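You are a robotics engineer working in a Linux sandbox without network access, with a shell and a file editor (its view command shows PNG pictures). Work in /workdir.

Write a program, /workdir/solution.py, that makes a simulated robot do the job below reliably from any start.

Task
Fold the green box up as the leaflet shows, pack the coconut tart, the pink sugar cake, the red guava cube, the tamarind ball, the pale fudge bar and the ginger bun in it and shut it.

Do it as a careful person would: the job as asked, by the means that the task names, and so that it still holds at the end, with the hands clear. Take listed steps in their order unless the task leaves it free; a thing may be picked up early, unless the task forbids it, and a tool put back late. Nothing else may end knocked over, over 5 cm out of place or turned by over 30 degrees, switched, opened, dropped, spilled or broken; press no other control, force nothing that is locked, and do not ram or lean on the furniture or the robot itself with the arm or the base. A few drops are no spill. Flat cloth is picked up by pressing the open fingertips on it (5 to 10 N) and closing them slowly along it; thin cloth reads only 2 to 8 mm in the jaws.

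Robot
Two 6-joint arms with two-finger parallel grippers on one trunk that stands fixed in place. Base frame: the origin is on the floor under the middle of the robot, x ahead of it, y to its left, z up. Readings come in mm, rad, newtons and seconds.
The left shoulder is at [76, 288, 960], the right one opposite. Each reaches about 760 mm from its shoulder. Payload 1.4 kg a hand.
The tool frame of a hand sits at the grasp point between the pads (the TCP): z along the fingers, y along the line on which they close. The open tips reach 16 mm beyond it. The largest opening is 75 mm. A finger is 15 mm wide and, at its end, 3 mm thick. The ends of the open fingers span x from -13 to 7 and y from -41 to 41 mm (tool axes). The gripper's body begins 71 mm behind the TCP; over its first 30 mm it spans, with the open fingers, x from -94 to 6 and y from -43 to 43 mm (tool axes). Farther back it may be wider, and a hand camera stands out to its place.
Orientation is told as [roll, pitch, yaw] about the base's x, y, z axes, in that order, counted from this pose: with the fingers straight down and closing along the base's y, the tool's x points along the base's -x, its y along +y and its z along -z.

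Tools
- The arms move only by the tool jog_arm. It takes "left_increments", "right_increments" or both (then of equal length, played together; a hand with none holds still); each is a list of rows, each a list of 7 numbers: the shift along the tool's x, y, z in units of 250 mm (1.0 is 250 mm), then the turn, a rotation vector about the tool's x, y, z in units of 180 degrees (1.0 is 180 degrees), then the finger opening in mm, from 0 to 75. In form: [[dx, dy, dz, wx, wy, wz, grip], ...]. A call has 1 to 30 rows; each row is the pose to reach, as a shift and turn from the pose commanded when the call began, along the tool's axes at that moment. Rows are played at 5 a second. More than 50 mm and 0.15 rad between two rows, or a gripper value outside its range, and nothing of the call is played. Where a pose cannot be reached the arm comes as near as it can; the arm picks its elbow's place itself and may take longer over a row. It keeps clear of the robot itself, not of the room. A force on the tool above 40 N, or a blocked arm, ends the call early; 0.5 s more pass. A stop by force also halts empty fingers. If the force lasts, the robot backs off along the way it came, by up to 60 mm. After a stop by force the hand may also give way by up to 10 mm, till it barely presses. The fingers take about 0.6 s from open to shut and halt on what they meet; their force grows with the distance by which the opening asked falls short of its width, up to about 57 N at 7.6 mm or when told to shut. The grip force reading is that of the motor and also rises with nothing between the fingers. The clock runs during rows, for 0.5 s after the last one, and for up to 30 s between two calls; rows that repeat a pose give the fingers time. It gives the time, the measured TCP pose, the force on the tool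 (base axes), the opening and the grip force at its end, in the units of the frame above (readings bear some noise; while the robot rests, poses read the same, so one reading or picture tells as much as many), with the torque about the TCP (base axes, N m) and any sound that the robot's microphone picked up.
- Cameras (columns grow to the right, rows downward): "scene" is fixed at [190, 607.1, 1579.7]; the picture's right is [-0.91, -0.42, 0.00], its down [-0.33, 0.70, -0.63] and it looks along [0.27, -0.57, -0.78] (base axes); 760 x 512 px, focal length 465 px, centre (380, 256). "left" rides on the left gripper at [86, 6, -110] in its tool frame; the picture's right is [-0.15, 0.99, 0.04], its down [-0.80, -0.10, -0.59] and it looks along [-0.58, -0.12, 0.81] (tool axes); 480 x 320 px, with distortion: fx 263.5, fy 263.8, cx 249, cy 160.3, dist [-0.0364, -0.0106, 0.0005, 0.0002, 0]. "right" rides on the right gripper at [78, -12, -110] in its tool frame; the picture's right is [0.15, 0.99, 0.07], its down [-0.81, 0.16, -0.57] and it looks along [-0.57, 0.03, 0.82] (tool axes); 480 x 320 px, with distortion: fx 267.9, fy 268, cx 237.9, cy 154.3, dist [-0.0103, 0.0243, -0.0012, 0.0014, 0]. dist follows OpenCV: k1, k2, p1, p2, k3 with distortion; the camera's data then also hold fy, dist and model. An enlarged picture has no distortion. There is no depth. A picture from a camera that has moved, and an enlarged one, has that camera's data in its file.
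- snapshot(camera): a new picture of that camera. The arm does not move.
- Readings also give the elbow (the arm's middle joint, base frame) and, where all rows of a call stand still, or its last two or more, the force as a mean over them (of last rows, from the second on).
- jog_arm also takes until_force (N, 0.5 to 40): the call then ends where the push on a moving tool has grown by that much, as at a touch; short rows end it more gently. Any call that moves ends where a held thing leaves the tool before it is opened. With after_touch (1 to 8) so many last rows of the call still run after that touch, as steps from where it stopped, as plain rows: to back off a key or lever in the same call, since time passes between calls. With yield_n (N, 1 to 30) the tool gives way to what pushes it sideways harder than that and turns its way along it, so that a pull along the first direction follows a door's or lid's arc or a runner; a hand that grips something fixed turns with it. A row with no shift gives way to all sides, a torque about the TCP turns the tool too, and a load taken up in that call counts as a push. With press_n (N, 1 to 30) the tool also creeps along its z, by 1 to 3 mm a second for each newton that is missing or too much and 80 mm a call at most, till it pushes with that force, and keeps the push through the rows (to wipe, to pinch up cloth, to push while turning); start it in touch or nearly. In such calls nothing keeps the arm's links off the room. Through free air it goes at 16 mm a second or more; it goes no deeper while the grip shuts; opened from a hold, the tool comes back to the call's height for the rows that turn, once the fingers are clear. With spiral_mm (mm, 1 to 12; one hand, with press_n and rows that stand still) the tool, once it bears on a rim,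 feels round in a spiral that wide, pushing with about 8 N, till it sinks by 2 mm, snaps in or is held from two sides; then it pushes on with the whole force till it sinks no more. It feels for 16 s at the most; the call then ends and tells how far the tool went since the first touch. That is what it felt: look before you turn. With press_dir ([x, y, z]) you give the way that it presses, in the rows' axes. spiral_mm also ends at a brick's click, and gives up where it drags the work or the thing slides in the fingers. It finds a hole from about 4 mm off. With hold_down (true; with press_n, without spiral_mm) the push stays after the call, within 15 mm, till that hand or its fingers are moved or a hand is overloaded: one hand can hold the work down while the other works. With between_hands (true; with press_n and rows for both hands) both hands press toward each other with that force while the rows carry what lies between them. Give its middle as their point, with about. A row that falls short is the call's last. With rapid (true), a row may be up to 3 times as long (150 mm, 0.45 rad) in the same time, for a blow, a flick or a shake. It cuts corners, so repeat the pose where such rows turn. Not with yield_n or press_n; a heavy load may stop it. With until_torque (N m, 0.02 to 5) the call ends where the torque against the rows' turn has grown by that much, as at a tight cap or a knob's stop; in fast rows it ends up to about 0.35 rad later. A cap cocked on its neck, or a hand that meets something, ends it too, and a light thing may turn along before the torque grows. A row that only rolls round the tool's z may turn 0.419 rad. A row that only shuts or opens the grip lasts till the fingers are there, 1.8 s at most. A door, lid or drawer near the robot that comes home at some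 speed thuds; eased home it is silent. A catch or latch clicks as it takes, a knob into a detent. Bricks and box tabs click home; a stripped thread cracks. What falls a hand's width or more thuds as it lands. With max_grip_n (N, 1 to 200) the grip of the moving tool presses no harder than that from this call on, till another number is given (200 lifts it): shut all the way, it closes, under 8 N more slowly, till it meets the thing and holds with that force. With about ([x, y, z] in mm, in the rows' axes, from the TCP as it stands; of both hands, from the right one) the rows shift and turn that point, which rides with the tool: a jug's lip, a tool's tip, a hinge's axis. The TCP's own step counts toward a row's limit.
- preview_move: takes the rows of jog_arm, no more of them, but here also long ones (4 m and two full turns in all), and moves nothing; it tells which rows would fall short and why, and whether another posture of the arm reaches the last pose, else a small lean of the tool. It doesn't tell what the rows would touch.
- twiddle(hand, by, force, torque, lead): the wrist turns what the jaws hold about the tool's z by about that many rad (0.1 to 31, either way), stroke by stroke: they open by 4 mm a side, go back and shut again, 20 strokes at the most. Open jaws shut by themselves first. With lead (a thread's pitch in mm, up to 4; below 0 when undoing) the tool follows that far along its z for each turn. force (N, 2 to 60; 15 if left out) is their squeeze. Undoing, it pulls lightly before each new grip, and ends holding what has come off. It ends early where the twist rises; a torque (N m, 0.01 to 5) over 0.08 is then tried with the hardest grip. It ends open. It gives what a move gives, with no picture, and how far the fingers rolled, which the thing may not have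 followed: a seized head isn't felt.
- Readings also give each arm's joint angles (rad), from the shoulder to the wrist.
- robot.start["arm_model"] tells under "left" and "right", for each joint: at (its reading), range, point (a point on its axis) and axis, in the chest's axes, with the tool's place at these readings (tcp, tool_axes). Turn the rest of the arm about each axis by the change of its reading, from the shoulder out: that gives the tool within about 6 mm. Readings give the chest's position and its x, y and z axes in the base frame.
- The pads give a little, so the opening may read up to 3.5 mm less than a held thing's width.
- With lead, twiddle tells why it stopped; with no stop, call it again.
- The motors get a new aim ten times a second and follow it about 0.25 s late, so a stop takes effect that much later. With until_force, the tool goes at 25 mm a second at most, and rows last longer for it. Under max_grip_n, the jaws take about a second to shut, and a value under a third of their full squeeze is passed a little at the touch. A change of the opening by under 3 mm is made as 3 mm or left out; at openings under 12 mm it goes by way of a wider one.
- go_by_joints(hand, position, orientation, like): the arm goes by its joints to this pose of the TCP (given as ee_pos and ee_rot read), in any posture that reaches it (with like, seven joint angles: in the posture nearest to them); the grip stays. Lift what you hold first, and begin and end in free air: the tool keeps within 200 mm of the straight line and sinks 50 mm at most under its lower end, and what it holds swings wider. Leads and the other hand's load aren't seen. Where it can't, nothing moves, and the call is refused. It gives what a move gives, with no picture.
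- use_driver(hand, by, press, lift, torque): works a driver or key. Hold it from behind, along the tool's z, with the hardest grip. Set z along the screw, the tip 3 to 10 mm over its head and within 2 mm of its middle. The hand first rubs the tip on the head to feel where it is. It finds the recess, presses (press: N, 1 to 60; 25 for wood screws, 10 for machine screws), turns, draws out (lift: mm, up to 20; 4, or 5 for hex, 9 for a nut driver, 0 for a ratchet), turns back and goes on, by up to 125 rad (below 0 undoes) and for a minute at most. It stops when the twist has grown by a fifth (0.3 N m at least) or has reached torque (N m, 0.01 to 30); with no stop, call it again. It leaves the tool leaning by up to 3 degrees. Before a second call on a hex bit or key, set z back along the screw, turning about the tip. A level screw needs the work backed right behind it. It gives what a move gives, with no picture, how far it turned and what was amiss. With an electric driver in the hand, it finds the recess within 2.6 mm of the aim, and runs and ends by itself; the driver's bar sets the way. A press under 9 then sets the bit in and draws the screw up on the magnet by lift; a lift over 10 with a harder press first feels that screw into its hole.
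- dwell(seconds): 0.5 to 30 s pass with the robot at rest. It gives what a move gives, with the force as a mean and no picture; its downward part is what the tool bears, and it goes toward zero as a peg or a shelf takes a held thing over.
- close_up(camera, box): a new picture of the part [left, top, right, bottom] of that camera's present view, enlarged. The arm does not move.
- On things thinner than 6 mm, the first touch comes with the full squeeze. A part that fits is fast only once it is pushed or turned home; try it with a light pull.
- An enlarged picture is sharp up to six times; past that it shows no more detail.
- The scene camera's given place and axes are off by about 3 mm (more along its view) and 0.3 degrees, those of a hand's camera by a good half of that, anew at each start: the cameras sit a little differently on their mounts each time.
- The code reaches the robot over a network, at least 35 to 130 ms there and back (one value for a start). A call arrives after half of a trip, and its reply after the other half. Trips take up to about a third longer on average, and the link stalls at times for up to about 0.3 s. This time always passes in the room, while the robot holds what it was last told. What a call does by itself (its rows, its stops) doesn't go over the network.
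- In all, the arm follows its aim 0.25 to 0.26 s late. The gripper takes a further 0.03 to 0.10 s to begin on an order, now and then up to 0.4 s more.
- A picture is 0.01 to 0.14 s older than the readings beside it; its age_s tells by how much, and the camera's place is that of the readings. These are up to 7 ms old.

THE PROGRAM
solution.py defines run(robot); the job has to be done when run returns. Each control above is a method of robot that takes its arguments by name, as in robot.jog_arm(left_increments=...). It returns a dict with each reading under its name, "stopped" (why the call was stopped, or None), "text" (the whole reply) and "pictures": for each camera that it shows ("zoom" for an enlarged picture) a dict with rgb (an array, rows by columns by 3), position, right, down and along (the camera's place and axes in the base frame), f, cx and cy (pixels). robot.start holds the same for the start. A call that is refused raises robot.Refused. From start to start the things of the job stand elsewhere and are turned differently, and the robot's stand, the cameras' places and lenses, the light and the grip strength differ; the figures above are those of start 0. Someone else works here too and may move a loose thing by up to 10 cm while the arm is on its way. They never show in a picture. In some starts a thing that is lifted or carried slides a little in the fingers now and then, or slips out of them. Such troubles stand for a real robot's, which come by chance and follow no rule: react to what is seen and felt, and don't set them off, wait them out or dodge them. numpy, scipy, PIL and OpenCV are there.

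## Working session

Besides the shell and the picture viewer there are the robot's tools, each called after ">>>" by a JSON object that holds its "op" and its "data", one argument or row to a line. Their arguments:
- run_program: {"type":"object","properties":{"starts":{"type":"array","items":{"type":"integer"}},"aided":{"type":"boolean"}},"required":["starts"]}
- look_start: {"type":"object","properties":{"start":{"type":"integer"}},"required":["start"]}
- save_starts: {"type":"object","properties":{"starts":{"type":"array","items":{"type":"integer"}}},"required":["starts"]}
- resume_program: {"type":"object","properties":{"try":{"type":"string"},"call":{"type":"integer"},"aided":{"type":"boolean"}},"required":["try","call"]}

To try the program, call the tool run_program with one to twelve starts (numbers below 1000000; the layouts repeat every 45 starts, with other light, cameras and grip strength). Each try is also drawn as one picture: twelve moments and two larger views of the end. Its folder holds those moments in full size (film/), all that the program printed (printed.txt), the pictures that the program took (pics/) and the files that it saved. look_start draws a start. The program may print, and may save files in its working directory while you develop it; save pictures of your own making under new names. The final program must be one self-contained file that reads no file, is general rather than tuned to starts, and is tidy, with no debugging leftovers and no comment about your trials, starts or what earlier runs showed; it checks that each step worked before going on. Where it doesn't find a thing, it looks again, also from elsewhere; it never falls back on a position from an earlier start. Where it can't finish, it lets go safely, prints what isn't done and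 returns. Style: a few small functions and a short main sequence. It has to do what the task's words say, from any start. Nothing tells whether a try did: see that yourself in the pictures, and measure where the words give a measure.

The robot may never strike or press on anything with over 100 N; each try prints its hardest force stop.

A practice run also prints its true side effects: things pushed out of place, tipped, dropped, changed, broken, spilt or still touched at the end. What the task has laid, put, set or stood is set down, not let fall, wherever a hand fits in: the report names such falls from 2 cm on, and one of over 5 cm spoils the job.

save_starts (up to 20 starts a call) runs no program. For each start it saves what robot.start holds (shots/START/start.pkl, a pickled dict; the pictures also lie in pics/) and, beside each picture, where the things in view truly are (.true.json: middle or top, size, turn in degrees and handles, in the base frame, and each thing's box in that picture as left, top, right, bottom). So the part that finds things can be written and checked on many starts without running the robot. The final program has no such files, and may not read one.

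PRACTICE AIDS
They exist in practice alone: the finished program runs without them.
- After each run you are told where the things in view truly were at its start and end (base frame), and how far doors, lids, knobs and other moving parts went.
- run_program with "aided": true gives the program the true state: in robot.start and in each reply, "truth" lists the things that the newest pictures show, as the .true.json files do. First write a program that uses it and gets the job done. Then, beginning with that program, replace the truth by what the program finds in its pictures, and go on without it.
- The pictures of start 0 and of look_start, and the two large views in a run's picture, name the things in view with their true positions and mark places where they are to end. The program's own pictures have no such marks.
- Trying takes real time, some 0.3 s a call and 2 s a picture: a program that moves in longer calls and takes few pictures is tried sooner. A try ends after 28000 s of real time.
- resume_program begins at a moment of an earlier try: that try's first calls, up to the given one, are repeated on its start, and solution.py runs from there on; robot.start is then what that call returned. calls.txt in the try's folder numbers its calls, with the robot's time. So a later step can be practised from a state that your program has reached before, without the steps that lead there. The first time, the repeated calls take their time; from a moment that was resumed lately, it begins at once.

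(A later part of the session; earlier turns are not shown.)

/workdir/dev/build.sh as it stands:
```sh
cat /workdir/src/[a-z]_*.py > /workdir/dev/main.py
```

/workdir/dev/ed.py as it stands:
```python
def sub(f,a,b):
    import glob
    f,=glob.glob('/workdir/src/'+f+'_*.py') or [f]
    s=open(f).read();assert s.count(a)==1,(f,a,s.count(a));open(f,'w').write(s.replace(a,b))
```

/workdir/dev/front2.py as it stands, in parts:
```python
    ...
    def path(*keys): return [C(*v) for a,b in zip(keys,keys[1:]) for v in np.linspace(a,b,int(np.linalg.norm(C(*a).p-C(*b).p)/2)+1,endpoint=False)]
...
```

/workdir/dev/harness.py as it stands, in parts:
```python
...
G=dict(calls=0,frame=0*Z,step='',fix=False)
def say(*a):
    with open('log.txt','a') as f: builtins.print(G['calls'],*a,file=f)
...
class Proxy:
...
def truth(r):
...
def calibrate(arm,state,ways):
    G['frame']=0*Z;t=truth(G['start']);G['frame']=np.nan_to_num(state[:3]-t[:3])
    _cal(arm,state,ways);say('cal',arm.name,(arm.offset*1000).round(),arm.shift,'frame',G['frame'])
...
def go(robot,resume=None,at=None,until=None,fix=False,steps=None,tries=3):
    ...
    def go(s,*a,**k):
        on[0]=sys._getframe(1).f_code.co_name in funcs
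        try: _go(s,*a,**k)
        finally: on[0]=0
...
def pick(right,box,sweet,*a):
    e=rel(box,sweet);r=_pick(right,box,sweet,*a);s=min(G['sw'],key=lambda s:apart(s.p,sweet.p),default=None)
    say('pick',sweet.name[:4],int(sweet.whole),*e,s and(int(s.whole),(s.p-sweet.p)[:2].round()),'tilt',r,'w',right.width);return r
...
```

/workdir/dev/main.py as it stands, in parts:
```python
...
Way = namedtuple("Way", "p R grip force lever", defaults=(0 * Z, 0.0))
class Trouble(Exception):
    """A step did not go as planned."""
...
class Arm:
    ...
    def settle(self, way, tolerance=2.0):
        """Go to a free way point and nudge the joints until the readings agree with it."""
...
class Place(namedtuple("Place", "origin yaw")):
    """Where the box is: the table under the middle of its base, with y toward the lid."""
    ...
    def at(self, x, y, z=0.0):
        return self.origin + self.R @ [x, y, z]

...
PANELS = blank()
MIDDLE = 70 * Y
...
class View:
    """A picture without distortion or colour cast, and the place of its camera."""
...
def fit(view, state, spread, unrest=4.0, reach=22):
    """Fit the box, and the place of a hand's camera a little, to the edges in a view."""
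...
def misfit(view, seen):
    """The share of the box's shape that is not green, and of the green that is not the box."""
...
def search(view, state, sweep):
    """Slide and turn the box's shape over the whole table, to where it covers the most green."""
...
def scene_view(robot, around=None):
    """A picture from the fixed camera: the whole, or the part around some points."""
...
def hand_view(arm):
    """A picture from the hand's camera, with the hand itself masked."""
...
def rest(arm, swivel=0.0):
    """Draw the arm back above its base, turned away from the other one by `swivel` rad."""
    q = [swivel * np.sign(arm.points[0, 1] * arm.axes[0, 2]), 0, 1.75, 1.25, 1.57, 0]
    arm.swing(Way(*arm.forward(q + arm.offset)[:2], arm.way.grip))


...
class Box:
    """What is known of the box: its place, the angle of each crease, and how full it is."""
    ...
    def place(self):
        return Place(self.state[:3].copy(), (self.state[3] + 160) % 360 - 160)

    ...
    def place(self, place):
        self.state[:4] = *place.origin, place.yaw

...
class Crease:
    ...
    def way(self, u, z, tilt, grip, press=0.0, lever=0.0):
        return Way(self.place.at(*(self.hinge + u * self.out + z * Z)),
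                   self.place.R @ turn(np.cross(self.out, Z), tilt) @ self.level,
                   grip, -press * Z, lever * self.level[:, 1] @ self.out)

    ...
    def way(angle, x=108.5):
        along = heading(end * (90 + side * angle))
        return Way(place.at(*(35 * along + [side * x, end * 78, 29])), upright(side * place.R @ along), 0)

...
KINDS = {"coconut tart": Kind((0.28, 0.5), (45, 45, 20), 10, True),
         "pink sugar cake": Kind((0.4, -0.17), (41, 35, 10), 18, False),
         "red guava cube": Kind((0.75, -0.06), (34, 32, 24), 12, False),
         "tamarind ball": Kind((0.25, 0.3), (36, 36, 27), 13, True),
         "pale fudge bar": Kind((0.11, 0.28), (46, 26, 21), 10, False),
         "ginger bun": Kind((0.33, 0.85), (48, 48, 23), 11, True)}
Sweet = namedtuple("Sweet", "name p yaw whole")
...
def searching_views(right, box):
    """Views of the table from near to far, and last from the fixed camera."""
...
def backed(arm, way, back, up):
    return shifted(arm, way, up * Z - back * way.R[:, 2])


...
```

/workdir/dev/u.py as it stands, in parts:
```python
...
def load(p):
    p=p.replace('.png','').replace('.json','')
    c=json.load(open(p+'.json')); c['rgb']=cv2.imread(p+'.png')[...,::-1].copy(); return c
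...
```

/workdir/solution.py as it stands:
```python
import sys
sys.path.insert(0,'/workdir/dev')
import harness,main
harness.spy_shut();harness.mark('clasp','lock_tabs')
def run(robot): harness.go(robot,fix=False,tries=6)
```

View /workdir/runs/156_start23/pics/004_scene.png

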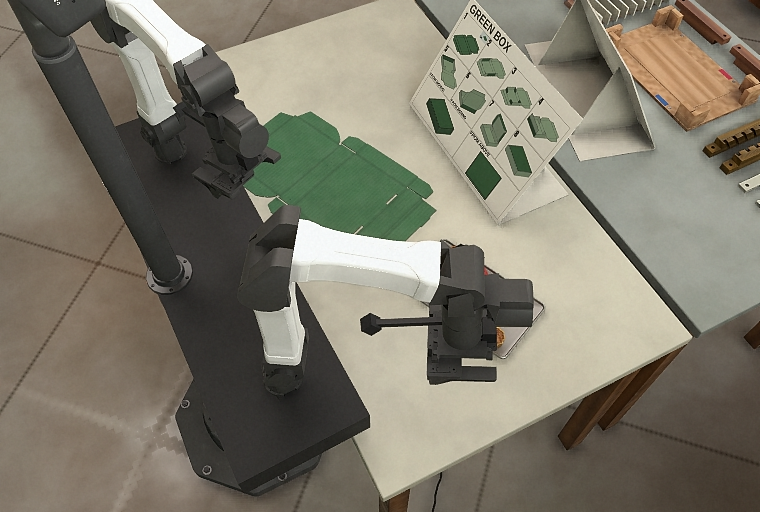

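```bash
cd /workdir; grep -h "stop.*close_lightly" runs/15[2-6]_*/log.txt | wc -l; grep -H "stop.*close_lightly" runs/15[2-6]_*/log.txt | cut -c1-60,170-; ls shots/0 pics | head -20; python3 - <<'E'
import json,glob
f=glob.glob('/workdir/shots/0/pics/*scene.true.json')[0]
for t in json.load(open(f)) if isinstance(json.load(open(f)),list) else json.load(open(f))['things']:
    if 'box' not in t['name']: print(t)
E
ls dev
```

```text
12
runs/156_start20/log.txt:662 stop ['close_lightly:1320'] row9 42.2
runs/156_start20/log.txt:831 stop ['close_lightly:1320'] row.9 42.1
runs/156_start20/log.txt:878 stop ['close_lightly:1320'] row9 36.3
runs/156_start21/log.txt:825 stop ['close_lightly:1320'] row.0 46.6
runs/156_start22/log.txt:681 stop ['close_lightly:1320'] row4.4 40.8
runs/156_start22/log.txt:842 stop ['close_lightly:1320'] row 27.2
runs/156_start24/log.txt:823 stop ['close_lightly:1320'] row74.9 29.9
runs/156_start24/log.txt:875 stop ['close_lightly:1320'] row9 41.3
runs/156_start25/log.txt:593 stop ['close_lightly:1320'] row.9 42.4
runs/156_start25/log.txt:651 stop ['close_lightly:1320'] row9 32.9
runs/156_start26/log.txt:608 stop ['close_lightly:1320'] row7 41.1
runs/156_start27/log.txt:791 stop ['close_lightly:1320'] row0 37.0
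pics:

shots/0:
pics
start.pkl
{'name': 'coconut tart', 'centre': [664.0, -187.0, 751.0], 'size': [48.0, 48.0, 20.0], 'yaw': -24.0, 'tilt': 0, 'foot_top_z': [740.0, 761.0], 'box': [334, 174, 353, 192]}
{'name': 'pink sugar cake', 'centre': [620.0, -255.0, 752.0], 'size': [39.0, 33.0, 24.0], 'yaw': -53.0, 'tilt': 0, 'foot_top_z': [740.0, 764.0], 'box': [362, 163, 377, 180]}
{'name': 'red guava cube', 'centre': [514.0, -202.0, 752.0], 'size': [33.0, 31.0, 24.0], 'yaw': 165.0, 'tilt': 0, 'foot_top_z': [740.0, 764.0]}
{'name': 'tamarind ball', 'centre': [566.0, -325.0, 753.0], 'size': [36.0, 36.0, 26.0], 'yaw': 88.0, 'tilt': 0, 'foot_top_z': [740.0, 766.0], 'box': [392, 160, 403, 168]}
{'name': 'pale fudge bar', 'centre': [590.0, -146.0, 750.0], 'size': [45.0, 25.0, 20.0], 'yaw': -166.0, 'tilt': 0, 'foot_top_z': [740.0, 760.0], 'box': [352, 194, 371, 209]}
{'name': 'ginger bun', 'centre': [499.0, -278.0, 752.0], 'size': [48.0, 48.0, 23.0], 'yaw': 173.0, 'tilt': 0, 'foot_top_z': [740.0, 763.0]}
__pycache__
an1.py
an2.py
back1.py
build.sh
cal1.pkl
cal1.py
cal2.py
close1.py
clr.py
core.py
draw.py
dry.py
dry2.py
dry3.py
dry4.py
e_fold_v1.py
ed.py
ex.py
fing.py
fold.py
front1.py
front2.py
full.py
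harness.py
keep.py
keep2.py
keep3.py
leaf.py
lg.sh
lib0.py
lib1.py
lk.py
lower1.py
lq.sh
ls.sh
main.py
mont.py
pack1.py
phase1.py
phase2.py
phase2b.py
phase2c.py
phase2d.py
pm.py
press1.py
r2.py
r3.py
r4.py
r5.py
r6.py
reach.py
showlook.py
showsw.py
spy_far.py
spy_lock.py
steps.py
stroke_old.py
t1.py
t10.py
t11.py
t12.py
t13.py
t14.py
t15.py
t16.py
t17.py
t18.py
t2.pkl
t2.py
t3.py
t4.py
t5.py
t6.py
t7.py
t8.py
t9.py
top.py
tuck1.py
u.py
wg.py
wings2.py
x1.py
x2.py
x3.py
x4.py
x5.py
x6.py
x7.py
x8.py
```

>>> {"op": "save_starts", "data": {
  "starts": [20,21,22,23,24,25,26,27]
}}

```text
shots/20: start.pkl, pics/000_scene.true.json, pics/000_right.true.json, pics/000_left.true.json
shots/21: start.pkl, pics/000_scene.true.json, pics/000_right.true.json, pics/000_left.true.json
shots/22: start.pkl, pics/000_scene.true.json, pics/000_right.true.json, pics/000_left.true.json
shots/23: start.pkl, pics/000_scene.true.json, pics/000_right.true.json, pics/000_left.true.json
shots/24: start.pkl, pics/000_scene.true.json, pics/000_right.true.json, pics/000_left.true.json
shots/25: start.pkl, pics/000_scene.true.json, pics/000_right.true.json, pics/000_left.true.json
shots/26: start.pkl, pics/000_scene.true.json, pics/000_right.true.json, pics/000_left.true.json
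shots/27: start.pkl, pics/000_scene.true.json, pics/000_right.true.json, pics/000_left.true.json
```

```bash
cd /workdir; python3 - <<'E'
import json,glob,numpy as np
for s in range(28):
    T={}
    for f in glob.glob(f'/workdir/shots/{s}/pics/*.true.json'):
        d=json.load(open(f));d=d if isinstance(d,list) else d['things']
        for t in d: T[t['name']]=t
    sw=[t for n,t in T.items() if n.split()[-1] in('tart','cake','cube','ball','bar','bun')]
    r=sorted(round(np.hypot(t['centre'][0]-60,t['centre'][1]+300)) for t in sw)
    rl=sorted(round(np.hypot(t['centre'][0]-60,t['centre'][1]-300)) for t in sw)
    o={n:(t['centre'][:2],t.get('yaw')) for n,t in T.items() if t not in sw and 'centre' in t and not n.startswith('green box ')}
    print(s,r,o)
E
```

```text
0 [440, 464, 507, 552, 562, 614] {'green box': ([428.0, 93.0], 19.0)}
1 [335, 360, 392, 404, 429, 470] {'green box': ([449.0, 225.0], 10.0)}
2 [313, 356, 367, 390, 435, 479] {'green box': ([454.0, 43.0], 21.0), 'baking tray': ([446.0, -262.0], -112.0)}
3 [443, 456, 517, 517, 532, 583] {'green box': ([376.0, 155.0], 4.0), 'baking tray': ([535.0, -133.0], 42.0)}
4 [236, 283, 305, 347, 359, 410] {'green box': ([378.0, 124.0], 30.0), 'baking tray': ([344.0, -158.0], -92.0)}
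5 [327, 361, 362, 410, 423, 431] {'green box': ([482.0, 181.0], 26.0), 'baking tray': ([390.0, -123.0], -137.0)}
6 [360, 416, 427, 481, 485, 539] {'green box': ([412.0, 267.0], 8.0)}
7 [443, 488, 552, 553, 563, 610] {'green box': ([317.0, 155.0], -27.0)}
8 [491, 540, 589, 602, 643, 664] {'green box': ([430.0, 141.0], -12.0)}
9 [428, 434, 490, 500, 516, 562] {'green box': ([392.0, 101.0], 13.0)}
10 [277, 287, 330, 363, 425, 441] {'green box': ([437.0, 47.0], 35.0), 'baking tray': ([421.0, -286.0], -102.0)}
11 [405, 417, 490, 494, 497, 570] {'green box': ([483.0, -34.0], -19.0)}
12 [486, 487, 546, 566, 621, 638] {'green box': ([471.0, 58.0], 26.0)}
13 [481, 492, 495, 552, 553, 566] {'green box': ([425.0, 213.0], 41.0), 'baking tray': ([574.0, -160.0], -153.0)}
14 [447, 459, 464, 509, 516, 535] {'green box': ([464.0, 297.0], -10.0)}
15 [340, 388, 414, 443, 476, 515] {'green box': ([369.0, 193.0], 10.0), 'baking tray': ([460.0, -151.0], -18.0)}
16 [388, 428, 438, 474, 485, 509] {'green box': ([403.0, 201.0], -165.0)}
17 [450, 454, 454, 508, 530, 535] {'green box': ([489.0, 269.0], -6.0)}
18 [292, 358, 373, 404, 411, 492] {'green box': ([533.0, 209.0], 40.0), 'baking tray': ([431.0, -168.0], 159.0)}
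19 [364, 365, 420, 451, 509, 513] {'green box': ([465.0, 191.0], 0.0), 'baking tray': ([495.0, -197.0], -85.0)}
20 [501, 535, 561, 609, 645, 683] {'green box': ([444.0, 229.0], 17.0)}
21 [416, 431, 467, 516, 520, 530] {'green box': ([346.0, 320.0], 16.0)}
22 [389, 399, 475, 482, 541, 581] {'green box': ([424.0, 180.0], 37.0), 'baking tray': ([510.0, -139.0], -67.0)}
23 [372, 383, 415, 462, 464, 468] {'green box': ([381.0, 77.0], 21.0)}
24 [399, 449, 478, 521, 545, 579] {'green box': ([361.0, 290.0], -13.0), 'baking tray': ([435.0, 15.0], 91.0)}
25 [569, 605, 619, 658, 692, 708] {'green box': ([474.0, 180.0], 169.0)}
26 [511, 543, 553, 587, 601, 638] {'green box': ([378.0, 143.0], -7.0)}
27 [377, 380, 393, 453, 458, 480] {'green box': ([456.0, 75.0], -29.0), 'baking tray': ([485.0, -329.0], -9.0)}
```

```bash
cd /workdir; ls -d runs/15*; grep -hE ' (shut|steps|ramp) ' runs/15[2-5]_*/log.txt | cut -c1-220; grep -hE '^[0-9]+ (pick|put|transfer) [0-9]' runs/152_*/log.txt | cut -c1-120 | head -50; diff /tmp/src_149/f_pack.py src/f_pack.py
```

```text
runs/150_start90
runs/151_start101
runs/151_start102
runs/151_start90
runs/151_start91
runs/151_start93
runs/151_start95
runs/151_start98
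runs/151_start99
runs/152_start90
runs/153_start90
runs/154_start90
runs/155_start93
runs/156_start20
runs/156_start21
runs/156_start22
runs/156_start23
runs/156_start24
runs/156_start25
runs/156_start26
runs/156_start27
706 shut 1 52 2.0s 32.2/1.1 32.2/1.3 32.2/1.2 32.2/1.1 32.2/1.1 32.2/0.4 32.2/0.9
714 shut 1 44 1.7s 32.2/1.1 32.2/1.0 32.2/0.7 32.2/1.2 32.2/1.0 32.2/1.0 32.2/0.6
722 shut 2 52 2.2s 28.4/6.1 28.3/4.9 28.4/5.4 28.4/4.9 28.3/4.8 28.4/4.9 28.3/4.9
730 shut 2 44 1.7s 29.5/10.6 28.4/4.6 28.4/5.1 28.4/4.4 28.4/5.1 28.4/4.6 28.4/4.6
740 steps 1 44 36.4/0.1 33.5/0.1 30.6/3.3 30.2/2.0 30.2/2.0 30.2/2.2 | 30.2/2.6 30.2/2.3 30.2/2.2
751 steps 1 45 39.2/0.1 35.3/0.0 32.6/1.3 32.6/1.9 32.6/1.6 32.6/1.7 32.6/1.8 | 32.4/1.8 32.6/1.4 32.4/0.9
762 steps 1 46 38.5/0.1 37.6/0.1 34.6/0.1 31.0/1.8 31.0/1.3 31.0/1.6 31.0/1.5 | 31.0/1.2 31.0/2.4 31.0/2.1
772 steps 2 44 36.9/0.1 33.8/0.1 31.1/2.1 31.1/1.4 31.1/1.5 31.1/1.4 | 31.1/0.9 31.1/1.7 31.1/1.0
783 steps 2 45 37.1/0.1 36.2/0.1 33.1/0.3 29.5/3.7 29.5/3.3 29.5/3.0 29.5/2.8 | 29.5/3.2 29.5/3.2 29.5/2.6
794 steps 2 46 39.6/0.1 36.5/0.0 33.7/0.1 30.1/2.6 30.1/2.5 30.1/2.4 30.1/2.7 | 30.1/2.6 30.1/2.9 30.1/2.5
799 ramp 1 1 29.5/3.1 29.5/3.1 29.5/3.4 29.5/3.4
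804 ramp 1 2 29.2/3.6 29.2/3.8 29.2/3.5 29.2/3.9
809 ramp 2 1 30.4/2.0 30.4/2.2 30.4/1.5 30.4/2.4
814 ramp 2 2 31.1/2.8 31.0/3.0 31.0/2.3 31.0/3.6
691 pick 1335 z69 e -5 -1 -8 w 75.1 sq 0.2 F 15 2 -0 ('-2 -12 72', '3 -53 0', '39 33 24')
692 pick 1336 z46 e -2 -1 -3 w 75.1 sq 0.1 F -12 -0 0 ('1 -10 47', '3 -53 0', '39 33 24')
693 pick 1336 z51 e 2 -0 2 w 75.1 sq 0.0 F -3 -1 -3 ('8 -8 50', '3 -53 0', '39 33 24')
695 pick 1345 z36 e -0 -0 -1 w 63.0 sq 0.0 F -13 -2 0 ('5 -7 34', '3 -53 0', '39 33 24')
696 pick 1346 z11 e -2 -2 5 w 63.0 sq 0.1 F -14 -1 2 ('4 -7 7', '3 -53 0', '39 33 24')
697 pick 1346 z7 e 2 -1 0 w 63.0 sq 0.1 F -12 -2 2 ('6 -6 2', '3 -53 0', '39 33 24')
698 pick 1347 z8 e 7 1 2 w 44.5 sq 1.7 F 4 -1 -2 ('13 -7 0', '3 -58 0', '39 33 24')
699 pick 1348 z9 e 7 0 -1 w 44.5 sq 1.7 F -2 -0 -3 ('12 -7 1', '3 -58 0', '39 33 24')
700 pick 1348 z9 e 7 0 -0 w 44.5 sq 2.0 F 12 -1 -2 ('12 -7 1', '3 -58 0', '39 33 24')
701 pick 1348 z13 e 1 1 3 w 35.3 sq 3.1 F 6 0 -0 ('16 -11 4', '3 -56 0', '39 33 24')
702 pick 1348 z12 e 1 -0 3 w 35.1 sq 3.5 F 2 -1 0 ('15 -11 4', '3 -56 0', '39 33 24')
703 pick 1348 z13 e 2 -0 3 w 35.1 sq 3.4 F 9 0 0 ('16 -10 4', '3 -56 0', '39 33 24')
704 pick 1351 z13 e 3 0 3 w 34.9 sq 3.1 F 14 0 0 ('16 -11 4', '3 -56 0', '39 33 24')
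705 transfer 1380 z73 e 2 2 -1 w 35.1 sq 2.9 F 8 2 -2 ('14 -9 3', '65 -56 0', '39 33 24')
706 put 1367 z66 e -4 0 -8 w 35.1 sq 3.2 F 6 8 -1 ('20 1 -0', '58 -34 2', '39 33 24')
707 put 1368 z31 e -2 1 -6 w 35.1 sq 2.7 F 0 2 2 ('20 0 -1', '24 -35 1', '39 33 24')
708 put 1368 z31 e -1 -2 -6 w 35.1 sq 2.2 F 4 8 -2 ('20 1 1', '23 -35 1', '39 33 24')
709 put 1368 z31 e -0 -2 -6 w 35.1 sq 2.3 F 4 8 -2 ('21 1 0', '23 -35 1', '39 33 24')
710 put 1368 z33 e -1 -0 -4 w 35.1 sq 2.7 F 7 10 -2 ('21 0 -0', '25 -35 1', '39 33 24')
711 put 1368 z36 e -1 -1 -1 w 35.1 sq 3.3 F 8 10 -1 ('21 1 0', '27 -35 1', '39 33 24')
712 put 1370 z9 e 1 0 4 w 34.9 sq 2.3 F -0 1 3 ('20 1 -1', '2 -35 0', '39 33 24')
713 put 1370 z8 e 1 1 3 w 35.1 sq 2.7 F -6 -8 3 ('20 0 -2', '2 -35 0', '39 33 24')
714 put 1370 z9 e 2 2 4 w 35.1 sq 2.9 F -6 -8 5 ('21 1 -2', '2 -35 0', '39 33 24')
715 put 1370 z9 e 1 2 4 w 35.1 sq 2.6 F -3 -5 6 ('21 0 -2', '2 -35 0', '39 33 24')
716 put 1370 z9 e 1 1 4 w 35.1 sq 2.7 F -2 -2 6 ('20 1 -2', '2 -35 0', '39 33 24')
717 put 1372 z5 e 1 1 0 w 43.9 sq 0.2 F -2 -2 5 ('18 0 -5', '2 -35 0', '39 33 24')
718 put 1373 z97 e 3 2 -4 w 44.1 sq 0.1 F -0 -0 -4 ('39 2 86', '2 -35 0', '39 33 24')
719 transfer 1389 z97 e -0 0 -3 w 75.1 sq 0.1 F 7 9 -1 ('36 0 89', '2 -35 0', '39 33 24')
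732 pick 1335 z64 e -5 -8 -9 w 75.1 sq 0.1 F 13 3 -1 ('198 362 -47', '2 -35 0', '39 33 24')
733 pick 1336 z45 e -1 1 -3 w 75.1 sq 0.0 F -10 -2 0 ('197 357 -76', '2 -35 0', '39 33 24')
735 pick 1345 z37 e 2 -0 2 w 57.1 sq 0.2 F -7 -2 1 ('197 358 -88', '2 -35 0', '39 33 24')
736 pick 1345 z33 e 1 -0 -2 w 54.0 sq 0.1 F 7 1 -0 ('193 358 -89', '2 -35 0', '39 33 24')
737 pick 1346 z8 e 1 3 2 w 54.0 sq 0.0 F -9 -1 1 ('193 355 -120', '2 -35 0', '39 33 24')
738 pick 1346 z8 e 1 1 2 w 57.1 sq 0.0 F 9 1 -2 ('194 357 -119', '2 -35 0', '39 33 24')
739 pick 1347 z8 e 1 1 2 w 45.4 sq 1.6 F 10 3 0 ('194 357 -119', '2 -35 0', '39 33 24')
740 pick 1348 z8 e 1 1 -1 w 45.4 sq 1.6 F 11 3 0 ('193 357 -120', '2 -35 0', '39 33 24')
741 pick 1351 z8 e 1 1 -2 w 45.4 sq 1.3 F 15 3 -0 ('194 357 -118', '2 -35 0', '39 33 24')
742 transfer 1380 z68 e 0 -0 -5 w 45.4 sq 2.2 F 12 4 -2 ('215 357 -59', '2 -35 0', '39 33 24')
743 put 1367 z69 e -3 -0 -4 w 45.4 sq 1.7 F 4 6 -2 ('18 -52 68', '2 -35 0', '39 33 24')
14c14
< FLOOR, GENTLE = 3.5, 2
---
> FLOOR, GENTLE = 3.5, 1.5
100a101,108
> def close_lightly(arm):
>     """Shut the fingers in small steps until they halt, since a grip at full speed overshoots its limit."""
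>     for opening in np.arange(arm.width - 3.3, 5, -3.3):
>         arm.grip(opening, GENTLE, 0)
>         if arm.width > opening + 2.5 and arm.squeeze > 0.5:
>             return
> 
> 
110c118
<         return tilt + skew + 2 * crowded + 12 * repeated + 0.3 * span(yaw) + 0.1 * abs(yaw - bearing(right, way.p))
---
>         return tilt + skew + 4 * crowded + 12 * repeated + 0.3 * span(yaw) + 0.1 * abs(yaw - bearing(right, way.p))
131,137c139,142
<     right.grip(0, GENTLE, 1.4)
<     right.settle(backed(right, right.way, 0, 3), 2.5)  # fingers that rub on the tray do not shut
<     for _ in range(4):
<         width = right.width
<         right.grip(0, GENTLE, 0.2)
<         if width - right.width < 0.5:
<             break
---
>     close_lightly(right)
>     right.settle(backed(right, right.way, 0, 5.5), 2.5)  # fingers that rub on the tray or its rim do not shut
>     close_lightly(right)
>     right.grip(0, GENTLE, 0)
157c162
<     right.go(backed(right, right.way, 28, 8), backed(right, right.way, 50, 50))
---
>     right.go(backed(right, right.way, 28, 8), backed(right, right.way, 32, 66))
```

```bash
cd /workdir; python3 - <<'E'
import pickle,numpy as np,glob,json
np.set_printoptions(suppress=True,precision=2)
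for s in range(28):
    p=pickle.load(open(f'shots/{s}/start.pkl','rb'))['pictures']['scene']
    print(s,np.round(p['position']),np.round(p['along'],2),np.round(p['right'],2),round(p['f']))
seen={}
for f in glob.glob('runs/*/pics/000_scene.json'):
    s=int(f.split('_start')[1].split('/')[0])
    if s>27: seen[s]=np.round(json.load(open(f))['position'])
print({k:tuple(v) for k,v in sorted(seen.items())})
E
```

```text
0 [ 190.  607. 1580.] [ 0.27 -0.57 -0.78] [-0.91 -0.42  0.  ] 465
1 [ -51.  794. 1407.] [ 0.43 -0.66 -0.62] [-0.84 -0.55  0.  ] 603
2 [ 286.  500. 1587.] [ 0.19 -0.53 -0.83] [-0.94 -0.34  0.  ] 461
3 [-116. 1039. 1499.] [ 0.48 -0.7  -0.53] [-0.83 -0.57  0.  ] 703
4 [ 183.  820. 1363.] [ 0.14 -0.79 -0.6 ] [-0.98 -0.18  0.  ] 546
5 [  96.  839. 1346.] [ 0.33 -0.74 -0.58] [-0.91 -0.41  0.  ] 569
6 [-285. 1066. 1564.] [ 0.49 -0.67 -0.56] [-0.81 -0.59  0.  ] 703
7 [ 259.  845. 1443.] [ 0.19 -0.76 -0.63] [-0.97 -0.24  0.  ] 515
8 [ 123.  518. 1697.] [ 0.4  -0.41 -0.82] [-0.72 -0.7   0.  ] 544
9 [  90.  569. 1543.] [ 0.36 -0.53 -0.76] [-0.83 -0.56  0.  ] 454
10 [ 106.  491. 1564.] [ 0.28 -0.54 -0.79] [-0.89 -0.46  0.  ] 478
11 [ 412.  579. 1489.] [ 0.1  -0.71 -0.7 ] [-0.99 -0.14  0.  ] 496
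12 [ 320.  583. 1565.] [ 0.2  -0.59 -0.78] [-0.95 -0.32  0.  ] 465
13 [  50.  658. 1549.] [ 0.45 -0.45 -0.77] [-0.71 -0.7   0.  ] 471
14 [ 274.  986. 1389.] [ 0.22 -0.76 -0.61] [-0.96 -0.28  0.  ] 582
15 [  57.  785. 1390.] [ 0.42 -0.63 -0.66] [-0.83 -0.56  0.  ] 503
16 [ 197.  163. 1827.] [ 0.2  -0.21 -0.96] [-0.72 -0.69  0.  ] 505
17 [ 177. 1084. 1786.] [ 0.25 -0.66 -0.71] [-0.93 -0.36  0.  ] 693
18 [  75.  856. 1351.] [ 0.42 -0.71 -0.57] [-0.86 -0.51  0.  ] 590
19 [ 182.  827. 1417.] [ 0.26 -0.72 -0.64] [-0.94 -0.34  0.  ] 528
20 [ 240.  883. 1363.] [ 0.28 -0.74 -0.62] [-0.93 -0.36  0.  ] 505
21 [  -9.  922. 1419.] [ 0.41 -0.65 -0.64] [-0.84 -0.54  0.  ] 488
22 [ 244.  734. 1512.] [ 0.25 -0.61 -0.75] [-0.92 -0.38  0.  ] 487
23 [ -11. -785. 1973.] [ 0.26  0.48 -0.84] [ 0.88 -0.48  0.  ] 673
24 [ 190.  879. 1504.] [ 0.24 -0.63 -0.74] [-0.94 -0.35  0.  ] 572
25 [ 195.  758. 1884.] [ 0.29 -0.56 -0.77] [-0.89 -0.45  0.  ] 664
26 [ 278. -636. 1641.] [ 0.15  0.64 -0.76] [ 0.97 -0.23  0.  ] 657
27 [ 362.  628. 1576.] [ 0.13 -0.64 -0.75] [-0.98 -0.2   0.  ] 486
{46: (np.float64(-124.0), np.float64(752.0), np.float64(1375.0)), 48: (np.float64(228.0), np.float64(794.0), np.float64(1411.0)), 50: (np.float64(201.0), np.float64(772.0), np.float64(1498.0)), 51: (np.float64(103.0), np.float64(-458.0), np.float64(1736.0)), 53: (np.float64(-91.0), np.float64(888.0), np.float64(1712.0)), 57: (np.float64(98.0), np.float64(566.0), np.float64(1464.0)), 62: (np.float64(215.0), np.float64(778.0), np.float64(1601.0)), 64: (np.float64(-14.0), np.float64(1116.0), np.float64(1532.0)), 90: (np.float64(225.0), np.float64(604.0), np.float64(1534.0)), 91: (np.float64(-648.0), np.float64(1067.0), np.float64(1877.0)), 92: (np.float64(197.0), np.float64(754.0), np.float64(1858.0)), 93: (np.float64(91.0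), np.float64(696.0), np.float64(1466.0)), 94: (np.float64(178.0), np.float64(651.0), np.float64(1558.0)), 95: (np.float64(86.0), np.float64(833.0), np.float64(1348.0)), 96: (np.float64(146.0), np.float64(640.0), np.float64(1715.0)), 97: (np.float64(244.0), np.float64(769.0), np.float64(1472.0)), 98: (np.float64(136.0), np.float64(720.0), np.float64(1521.0)), 99: (np.float64(75.0), np.float64(612.0), np.float64(1496.0)), 100: (np.float64(168.0), np.float64(-603.0), np.float64(1648.0)), 101: (np.float64(152.0), np.float64(566.0), np.float64(1411.0)), 102: (np.float64(94.0), np.float64(655.0), np.float64(1414.0)), 103: (np.float64(173.0), np.float64(820.0), np.float64(1448.0))}
```

```bash
cd /workdir/dev; sh build.sh; cat > ff.py <<'E'
from main import *
import json,glob,sys
from PIL import Image
cv2.setNumThreads(1)
done=set()
for f in sorted(glob.glob('/workdir/runs/%s/pics/00[345]_scene.json'%sys.argv[1]))[::-1]:
    s=int(f.split('_start')[1].split('/')[0])
    if s in done: continue
    done.add(s)
    p=json.load(open(f));p['rgb']=np.array(Image.open(f[:-4]+'png'))[...,:3]
    v=View(p,fixed=True);b=Box(None)
    seen=fit(v,search(v,b.state,180),np.r_[30,30,20,10,np.zeros(15)],reach=10)
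    T=[t for g in glob.glob(f'/workdir/shots/{s%45}/pics/*.true.json') for t in (lambda d:d if isinstance(d,list) else d['things'])(json.load(open(g))) if t['name']=='green box'][0]
    print(s,np.round(p['position']),'%.2f %.2f'%(seen.support,misfit(v,seen)),(seen.state[:4]-[*T['centre'],T['yaw']]).round())
E
python3 ff.py '1[345]*'
```

```text
27 [ 362.  628. 1576.] 0.93 0.05 [-1.  4. -3.  0.]
26 [ 278. -636. 1641.] 0.94 0.06 [ 2. -6.  2.  0.]
25 [ 195.  758. 1884.] 0.93 0.12 [ 2.  4. -4.  0.]
24 [ 190.  879. 1504.] 0.94 0.06 [-4. -0.  2.  0.]
23 [ -11. -785. 1973.] 0.29 0.19 [ -45.  136.   -8. -177.]
22 [ 244.  734. 1512.] 0.94 0.06 [-6.  4.  3.  0.]
21 [  -9.  922. 1419.] 0.87 0.07 [ 4. -6.  8. -0.]
20 [ 240.  883. 1363.] 0.94 0.07 [-4. -4.  1. -0.]
99 [  75.  612. 1496.] 0.95 0.05 [-5.  0.  4. -0.]
98 [ 136.  720. 1521.] 0.93 0.06 [-1. -1.  5.  0.]
95 [  86.  833. 1348.] 0.93 0.10 [ 5.  6. -0.  1.]
93 [  91.  696. 1466.] 0.94 0.06 [ 1. -1. -5. -0.]
91 [-648. 1067. 1877.] 0.88 0.09 [  0.   1. -11.   0.]
90 [ 225.  604. 1534.] 0.95 0.06 [-0.  2. 11.  0.]
102 [  94.  655. 1414.] 0.92 0.06 [-1. -1.  4.  0.]
101 [ 152.  566. 1411.] 0.91 0.06 [-6. -3.  2.  0.]
97 [ 244.  769. 1472.] 0.88 0.06 [-3.  0.  7. -0.]
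96 [ 146.  640. 1715.] 0.94 0.06 [ 2. -1. -3. -0.]
94 [ 178.  651. 1558.] 0.85 0.07 [ 3.  8. -6.  0.]
92 [ 197.  754. 1858.] 0.95 0.06 [-6.  2. -0.  0.]
103 [ 173.  820. 1448.] 0.89 0.07 [-3. -1. -5.  0.]
100 [ 168. -603. 1648.] 0.87 0.08 [-1. -4. -2.  0.]
9 [  90.  569. 1543.] 0.94 0.05 [-0. -1. -3. -0.]
64 [ -14. 1116. 1532.] 0.90 0.06 [ 4. -2. -8. -0.]
62 [ 215.  778. 1601.] 0.94 0.06 [ 1. -1. -1.  0.]
57 [  98.  566. 1464.] 0.95 0.06 [ 7. -0. -6.  0.]
53 [ -91.  888. 1712.] 0.92 0.06 [-8.  3. -0. -0.]
50 [ 201.  772. 1498.] 0.94 0.08 [2. 4. 3. 0.]
46 [-124.  752. 1375.] 0.90 0.08 [ 2. -5. -5.  0.]
11 [ 412.  579. 1489.] 0.95 0.05 [-1.  7. -2.  0.]
51 [ 103. -458. 1736.] 0.93 0.05 [  5.   2. -17.  -0.]
19 [ 182.  827. 1417.] 0.93 0.06 [-2.  3. -3.  0.]
15 [  57.  785. 1390.] 0.92 0.06 [-2.  7. -2.  0.]
12 [ 320.  583. 1565.] 0.95 0.05 [-3. -4. -8.  0.]
0 [ 190.  607. 1580.] 0.95 0.06 [ 3.  3. -4. -0.]
48 [ 228.  794. 1411.] 0.92 0.08 [-0.  2. -4.  0.]
16 [ 197.  163. 1827.] 0.94 0.06 [ 1. -0. -5. -0.]
7 [ 259.  845. 1443.] 0.87 0.07 [-1.  6.  0.  0.]
4 [ 183.  820. 1363.] 0.83 0.07 [2. 2. 1. 0.]
2 [ 286.  500. 1587.] 0.95 0.08 [-2. -1. -3.  0.]
18 [  75.  856. 1351.] 0.92 0.07 [-2.  3.  0. -0.]
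17 [ 177. 1084. 1786.] 0.95 0.06 [-1.  3.  2.  0.]
13 [  50.  658. 1549.] 0.85 0.07 [ 3. -5.  1.  1.]
10 [ 106.  491. 1564.] 0.95 0.06 [ 0.  1. -3.  0.]
1 [ -51.  794. 1407.] 0.89 0.08 [2. 4. 5. 0.]
```

```bash
cd /workdir/dev; python3 - <<'E'
from ed import sub
sub('c','''def viewpoints(arm,''','''def make_way(left, right, otherwise=False):
    """Turn the arms out of the fixed camera's view, in the way that suits its side or else in the other."""
    from_left = (left.robot.start["pictures"]["scene"]["position"][1] > 0) != otherwise
    rest(right, 0.6 if from_left else 1.7)
    rest(left, -1.3 if from_left else 1.7)


def find_flat(left, right):
    """The state of the flat box, with the table's height, as the fixed camera sees it."""
    flat = np.zeros(len(PANELS))
    for otherwise in False, True:
        make_way(left, right, otherwise)
        view = scene_view(left.robot)
        seen = fit(view, search(view, np.r_[0, 0, TABLE, 0, flat], 180), np.r_[30, 30, 20, 10, flat], reach=10)
        if seen.support > 0.55:
            return seen.state
    raise Trouble("the box is not to be seen")


def viewpoints(arm,''')
sub('a','''TRUNK = 175, 865  # its front and its top
''','''TRUNK = 175, 865  # its front and its top
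TABLE = 740  # the usual height, from which the measuring begins
''')
sub('d','np.r_[400, 0, 740, 0, np.zeros(len(PANELS))]','np.r_[0, 0, TABLE, 0, np.zeros(len(PANELS))]')
sub('d','''    def find_flat(self):
        """Find the flat box, and the table's height, with the fixed camera."""
        view = scene_view(self.robot)
        seen = fit(view, search(view, self.state, 180), np.r_[30, 30, 20, 10, np.zeros(len(PANELS))], reach=10)
        if seen.support < 0.45:
            raise Trouble("the box is not to be seen")
        self.state = seen.state

''','')
sub('d','''    propped = box["base"] > 15
    if not propped:
        rest(left.other, 0.6)
    rest(left, 2.0 if propped else -1.3)
''','''    if box["base"] > 15:
        rest(left, 2.0)  # the right hand props the tipped tray
    else:
        make_way(left, left.other)
''')
sub('d','''    rest(right, 0.6)
    rest(left, -1.3)
    box.find_flat()
    before = box.place
    rest(left, 1.2)
    for arm, low, high, swivel in (right, -300, 220, 0.6), (left, 0, 480, -1.3):
        calibrate(arm, box.state, viewpoints(arm, before, [220, low, 170], [520, high, 330]))
        rest(arm, swivel)
    check = Box(box.robot)
    check.find_flat()
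    if np.linalg.norm(check.place.at(*MIDDLE) - before.at(*MIDDLE)) > 6:
        raise Trouble("the box was moved meanwhile")''','''    box.state = find_flat(left, right)
    for arm, low, high in (right, -300, 220), (left, 0, 480):
        rest(arm.other, 1.0)
        calibrate(arm, box.state, viewpoints(arm, box.place, [220, low, 170], [520, high, 330]))
    again = find_flat(left, right)
    if np.linalg.norm(Place(again[:3], again[3]).at(*MIDDLE) - box.place.at(*MIDDLE)) > 6:
        raise Trouble("the box was moved meanwhile")''')
E
sh build.sh
cat > x9.py <<'E'
import sys
sys.path.insert(0,'/workdir/dev')
import harness,main
from harness import *
class Done(BaseException): pass
def bearings(L,R,box):
    box.state=find_flat(L,R);rest(L,1.0)
    main.calibrate(R,box.state,viewpoints(R,box.place,[220,-300,170],[520,220,330]))
def probe(L,R,box):
    rb=box.robot;T={}
    M={444:'A',424:'A',381:'B',378:'B',346:'C',361:'D',456:'E',474:'A'}
    x=truth(G['start'])[0]-G['frame'][0];M=M[min(M,key=lambda k:abs(k-x))]
    for v in itertools.islice(searching_views(R,box),4):
        T.update({t['name']:t for t in rb.last['truth'] if t['name'] in KINDS})
    def rd(r): return '%.1f/%.1f'%(r['right_gripper_width'],r['right_grasp_force'])+'!'*bool(r['stopped'])
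    def jog(gs,f): return rb.r.jog_arm(right_increments=[[0,0,0,0,0,0,float(g)] for g in gs],max_grip_n=f)
    def close(s):
        s.settle(backed(s,s.way,0,5.5),2.5);o=[];w0=s.way.grip
        for i in range(7):
            w=w0-0.45*i-3;r=jog([w0+2,w0+2,w,w],1)
            if M=='A': o.append(rd(jog([0],1))+'>'+rd(jog([0],1)))
            if M=='C': o.append(rd(jog([0],2))+'>'+rd(jog([0],2)))
            if M=='B':
                for k in range(14):
                    g=r['right_gripper_width']-3.1;r=jog([g],1)
                    if r['right_grasp_force']>0.45 or r['stopped']: break
                o.append(rd(r)+'(%.1f)>'%g+rd(jog([g],1)))
            if M=='D': o.append(rd(jog(np.linspace(w,w-28,30),1))+'>'+rd(jog([0],1)))
            if M=='E': o.append(rd(jog([w-24],1))+'>'+rd(jog([w-24],1)))
        say(M,name[:4],*o);jog([w0,w0],1);s.go(backed(s,s.way,40,35));raise Done
    main.close_lightly=close
    S=[Sweet(n,t['centre']+G['frame'],t['yaw'],True) for n,t in T.items()]
    for s in S:
        name=s.name
        try: main.pick(R,box,s,[o for o in S if o is not s],0,[Way(s.p,np.zeros((3,3)),0),Way(s.p+8*X,np.zeros((3,3)),0)])
        except Done: pass
        v=hand_view(R);say([{k:v for k,v in t.items() if k not in('box','centre','foot_top_z','yaw')} for t in rb.last['truth'] if t['name']==name])
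def run(robot): harness.go(robot,steps=[bearings,probe],tries=1)
E
python3 -c "import x9" && cp x9.py ../solution.py
```

```text
(no output)
```

>>> {"op": "run_program", "data": {
  "starts": [20,21,22,23,24,26,27],
  "aided": true
}}

```text
start 20: the simulator could not run this start; take another

start 21: the simulator could not run this start; take another

start 22: the simulator could not run this start; take another

start 23: the simulator could not run this start; take another

start 24: the simulator could not run this start; take another

start 26: the simulator could not run this start; take another

start 27: the simulator could not run this start; take another
```

```bash
cd /workdir; ls -d runs/157* runs/158* 2>&1; for d in runs/157*; do ls $d | head; tail -5 $d/log.txt; done; df -h /workdir /tmp; free -m; du -sh runs
```

```text
ls: cannot access 'runs/157*': No such file or directory
ls: cannot access 'runs/158*': No such file or directory
Filesystem      Size  Used Avail Use% Mounted on
/dev/vda        252G   12G   71G  14% /
/dev/vda        252G   12G   71G  14% /
               total        used        free      shared  buff/cache   available
Mem:            3984         407        3398          13         451        3577
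Swap:              0           0           0
9.5G	runsls: cannot access 'runs/157*': No such file or directory
tail: cannot open 'runs/157*/log.txt' for reading: No such file or directory
```

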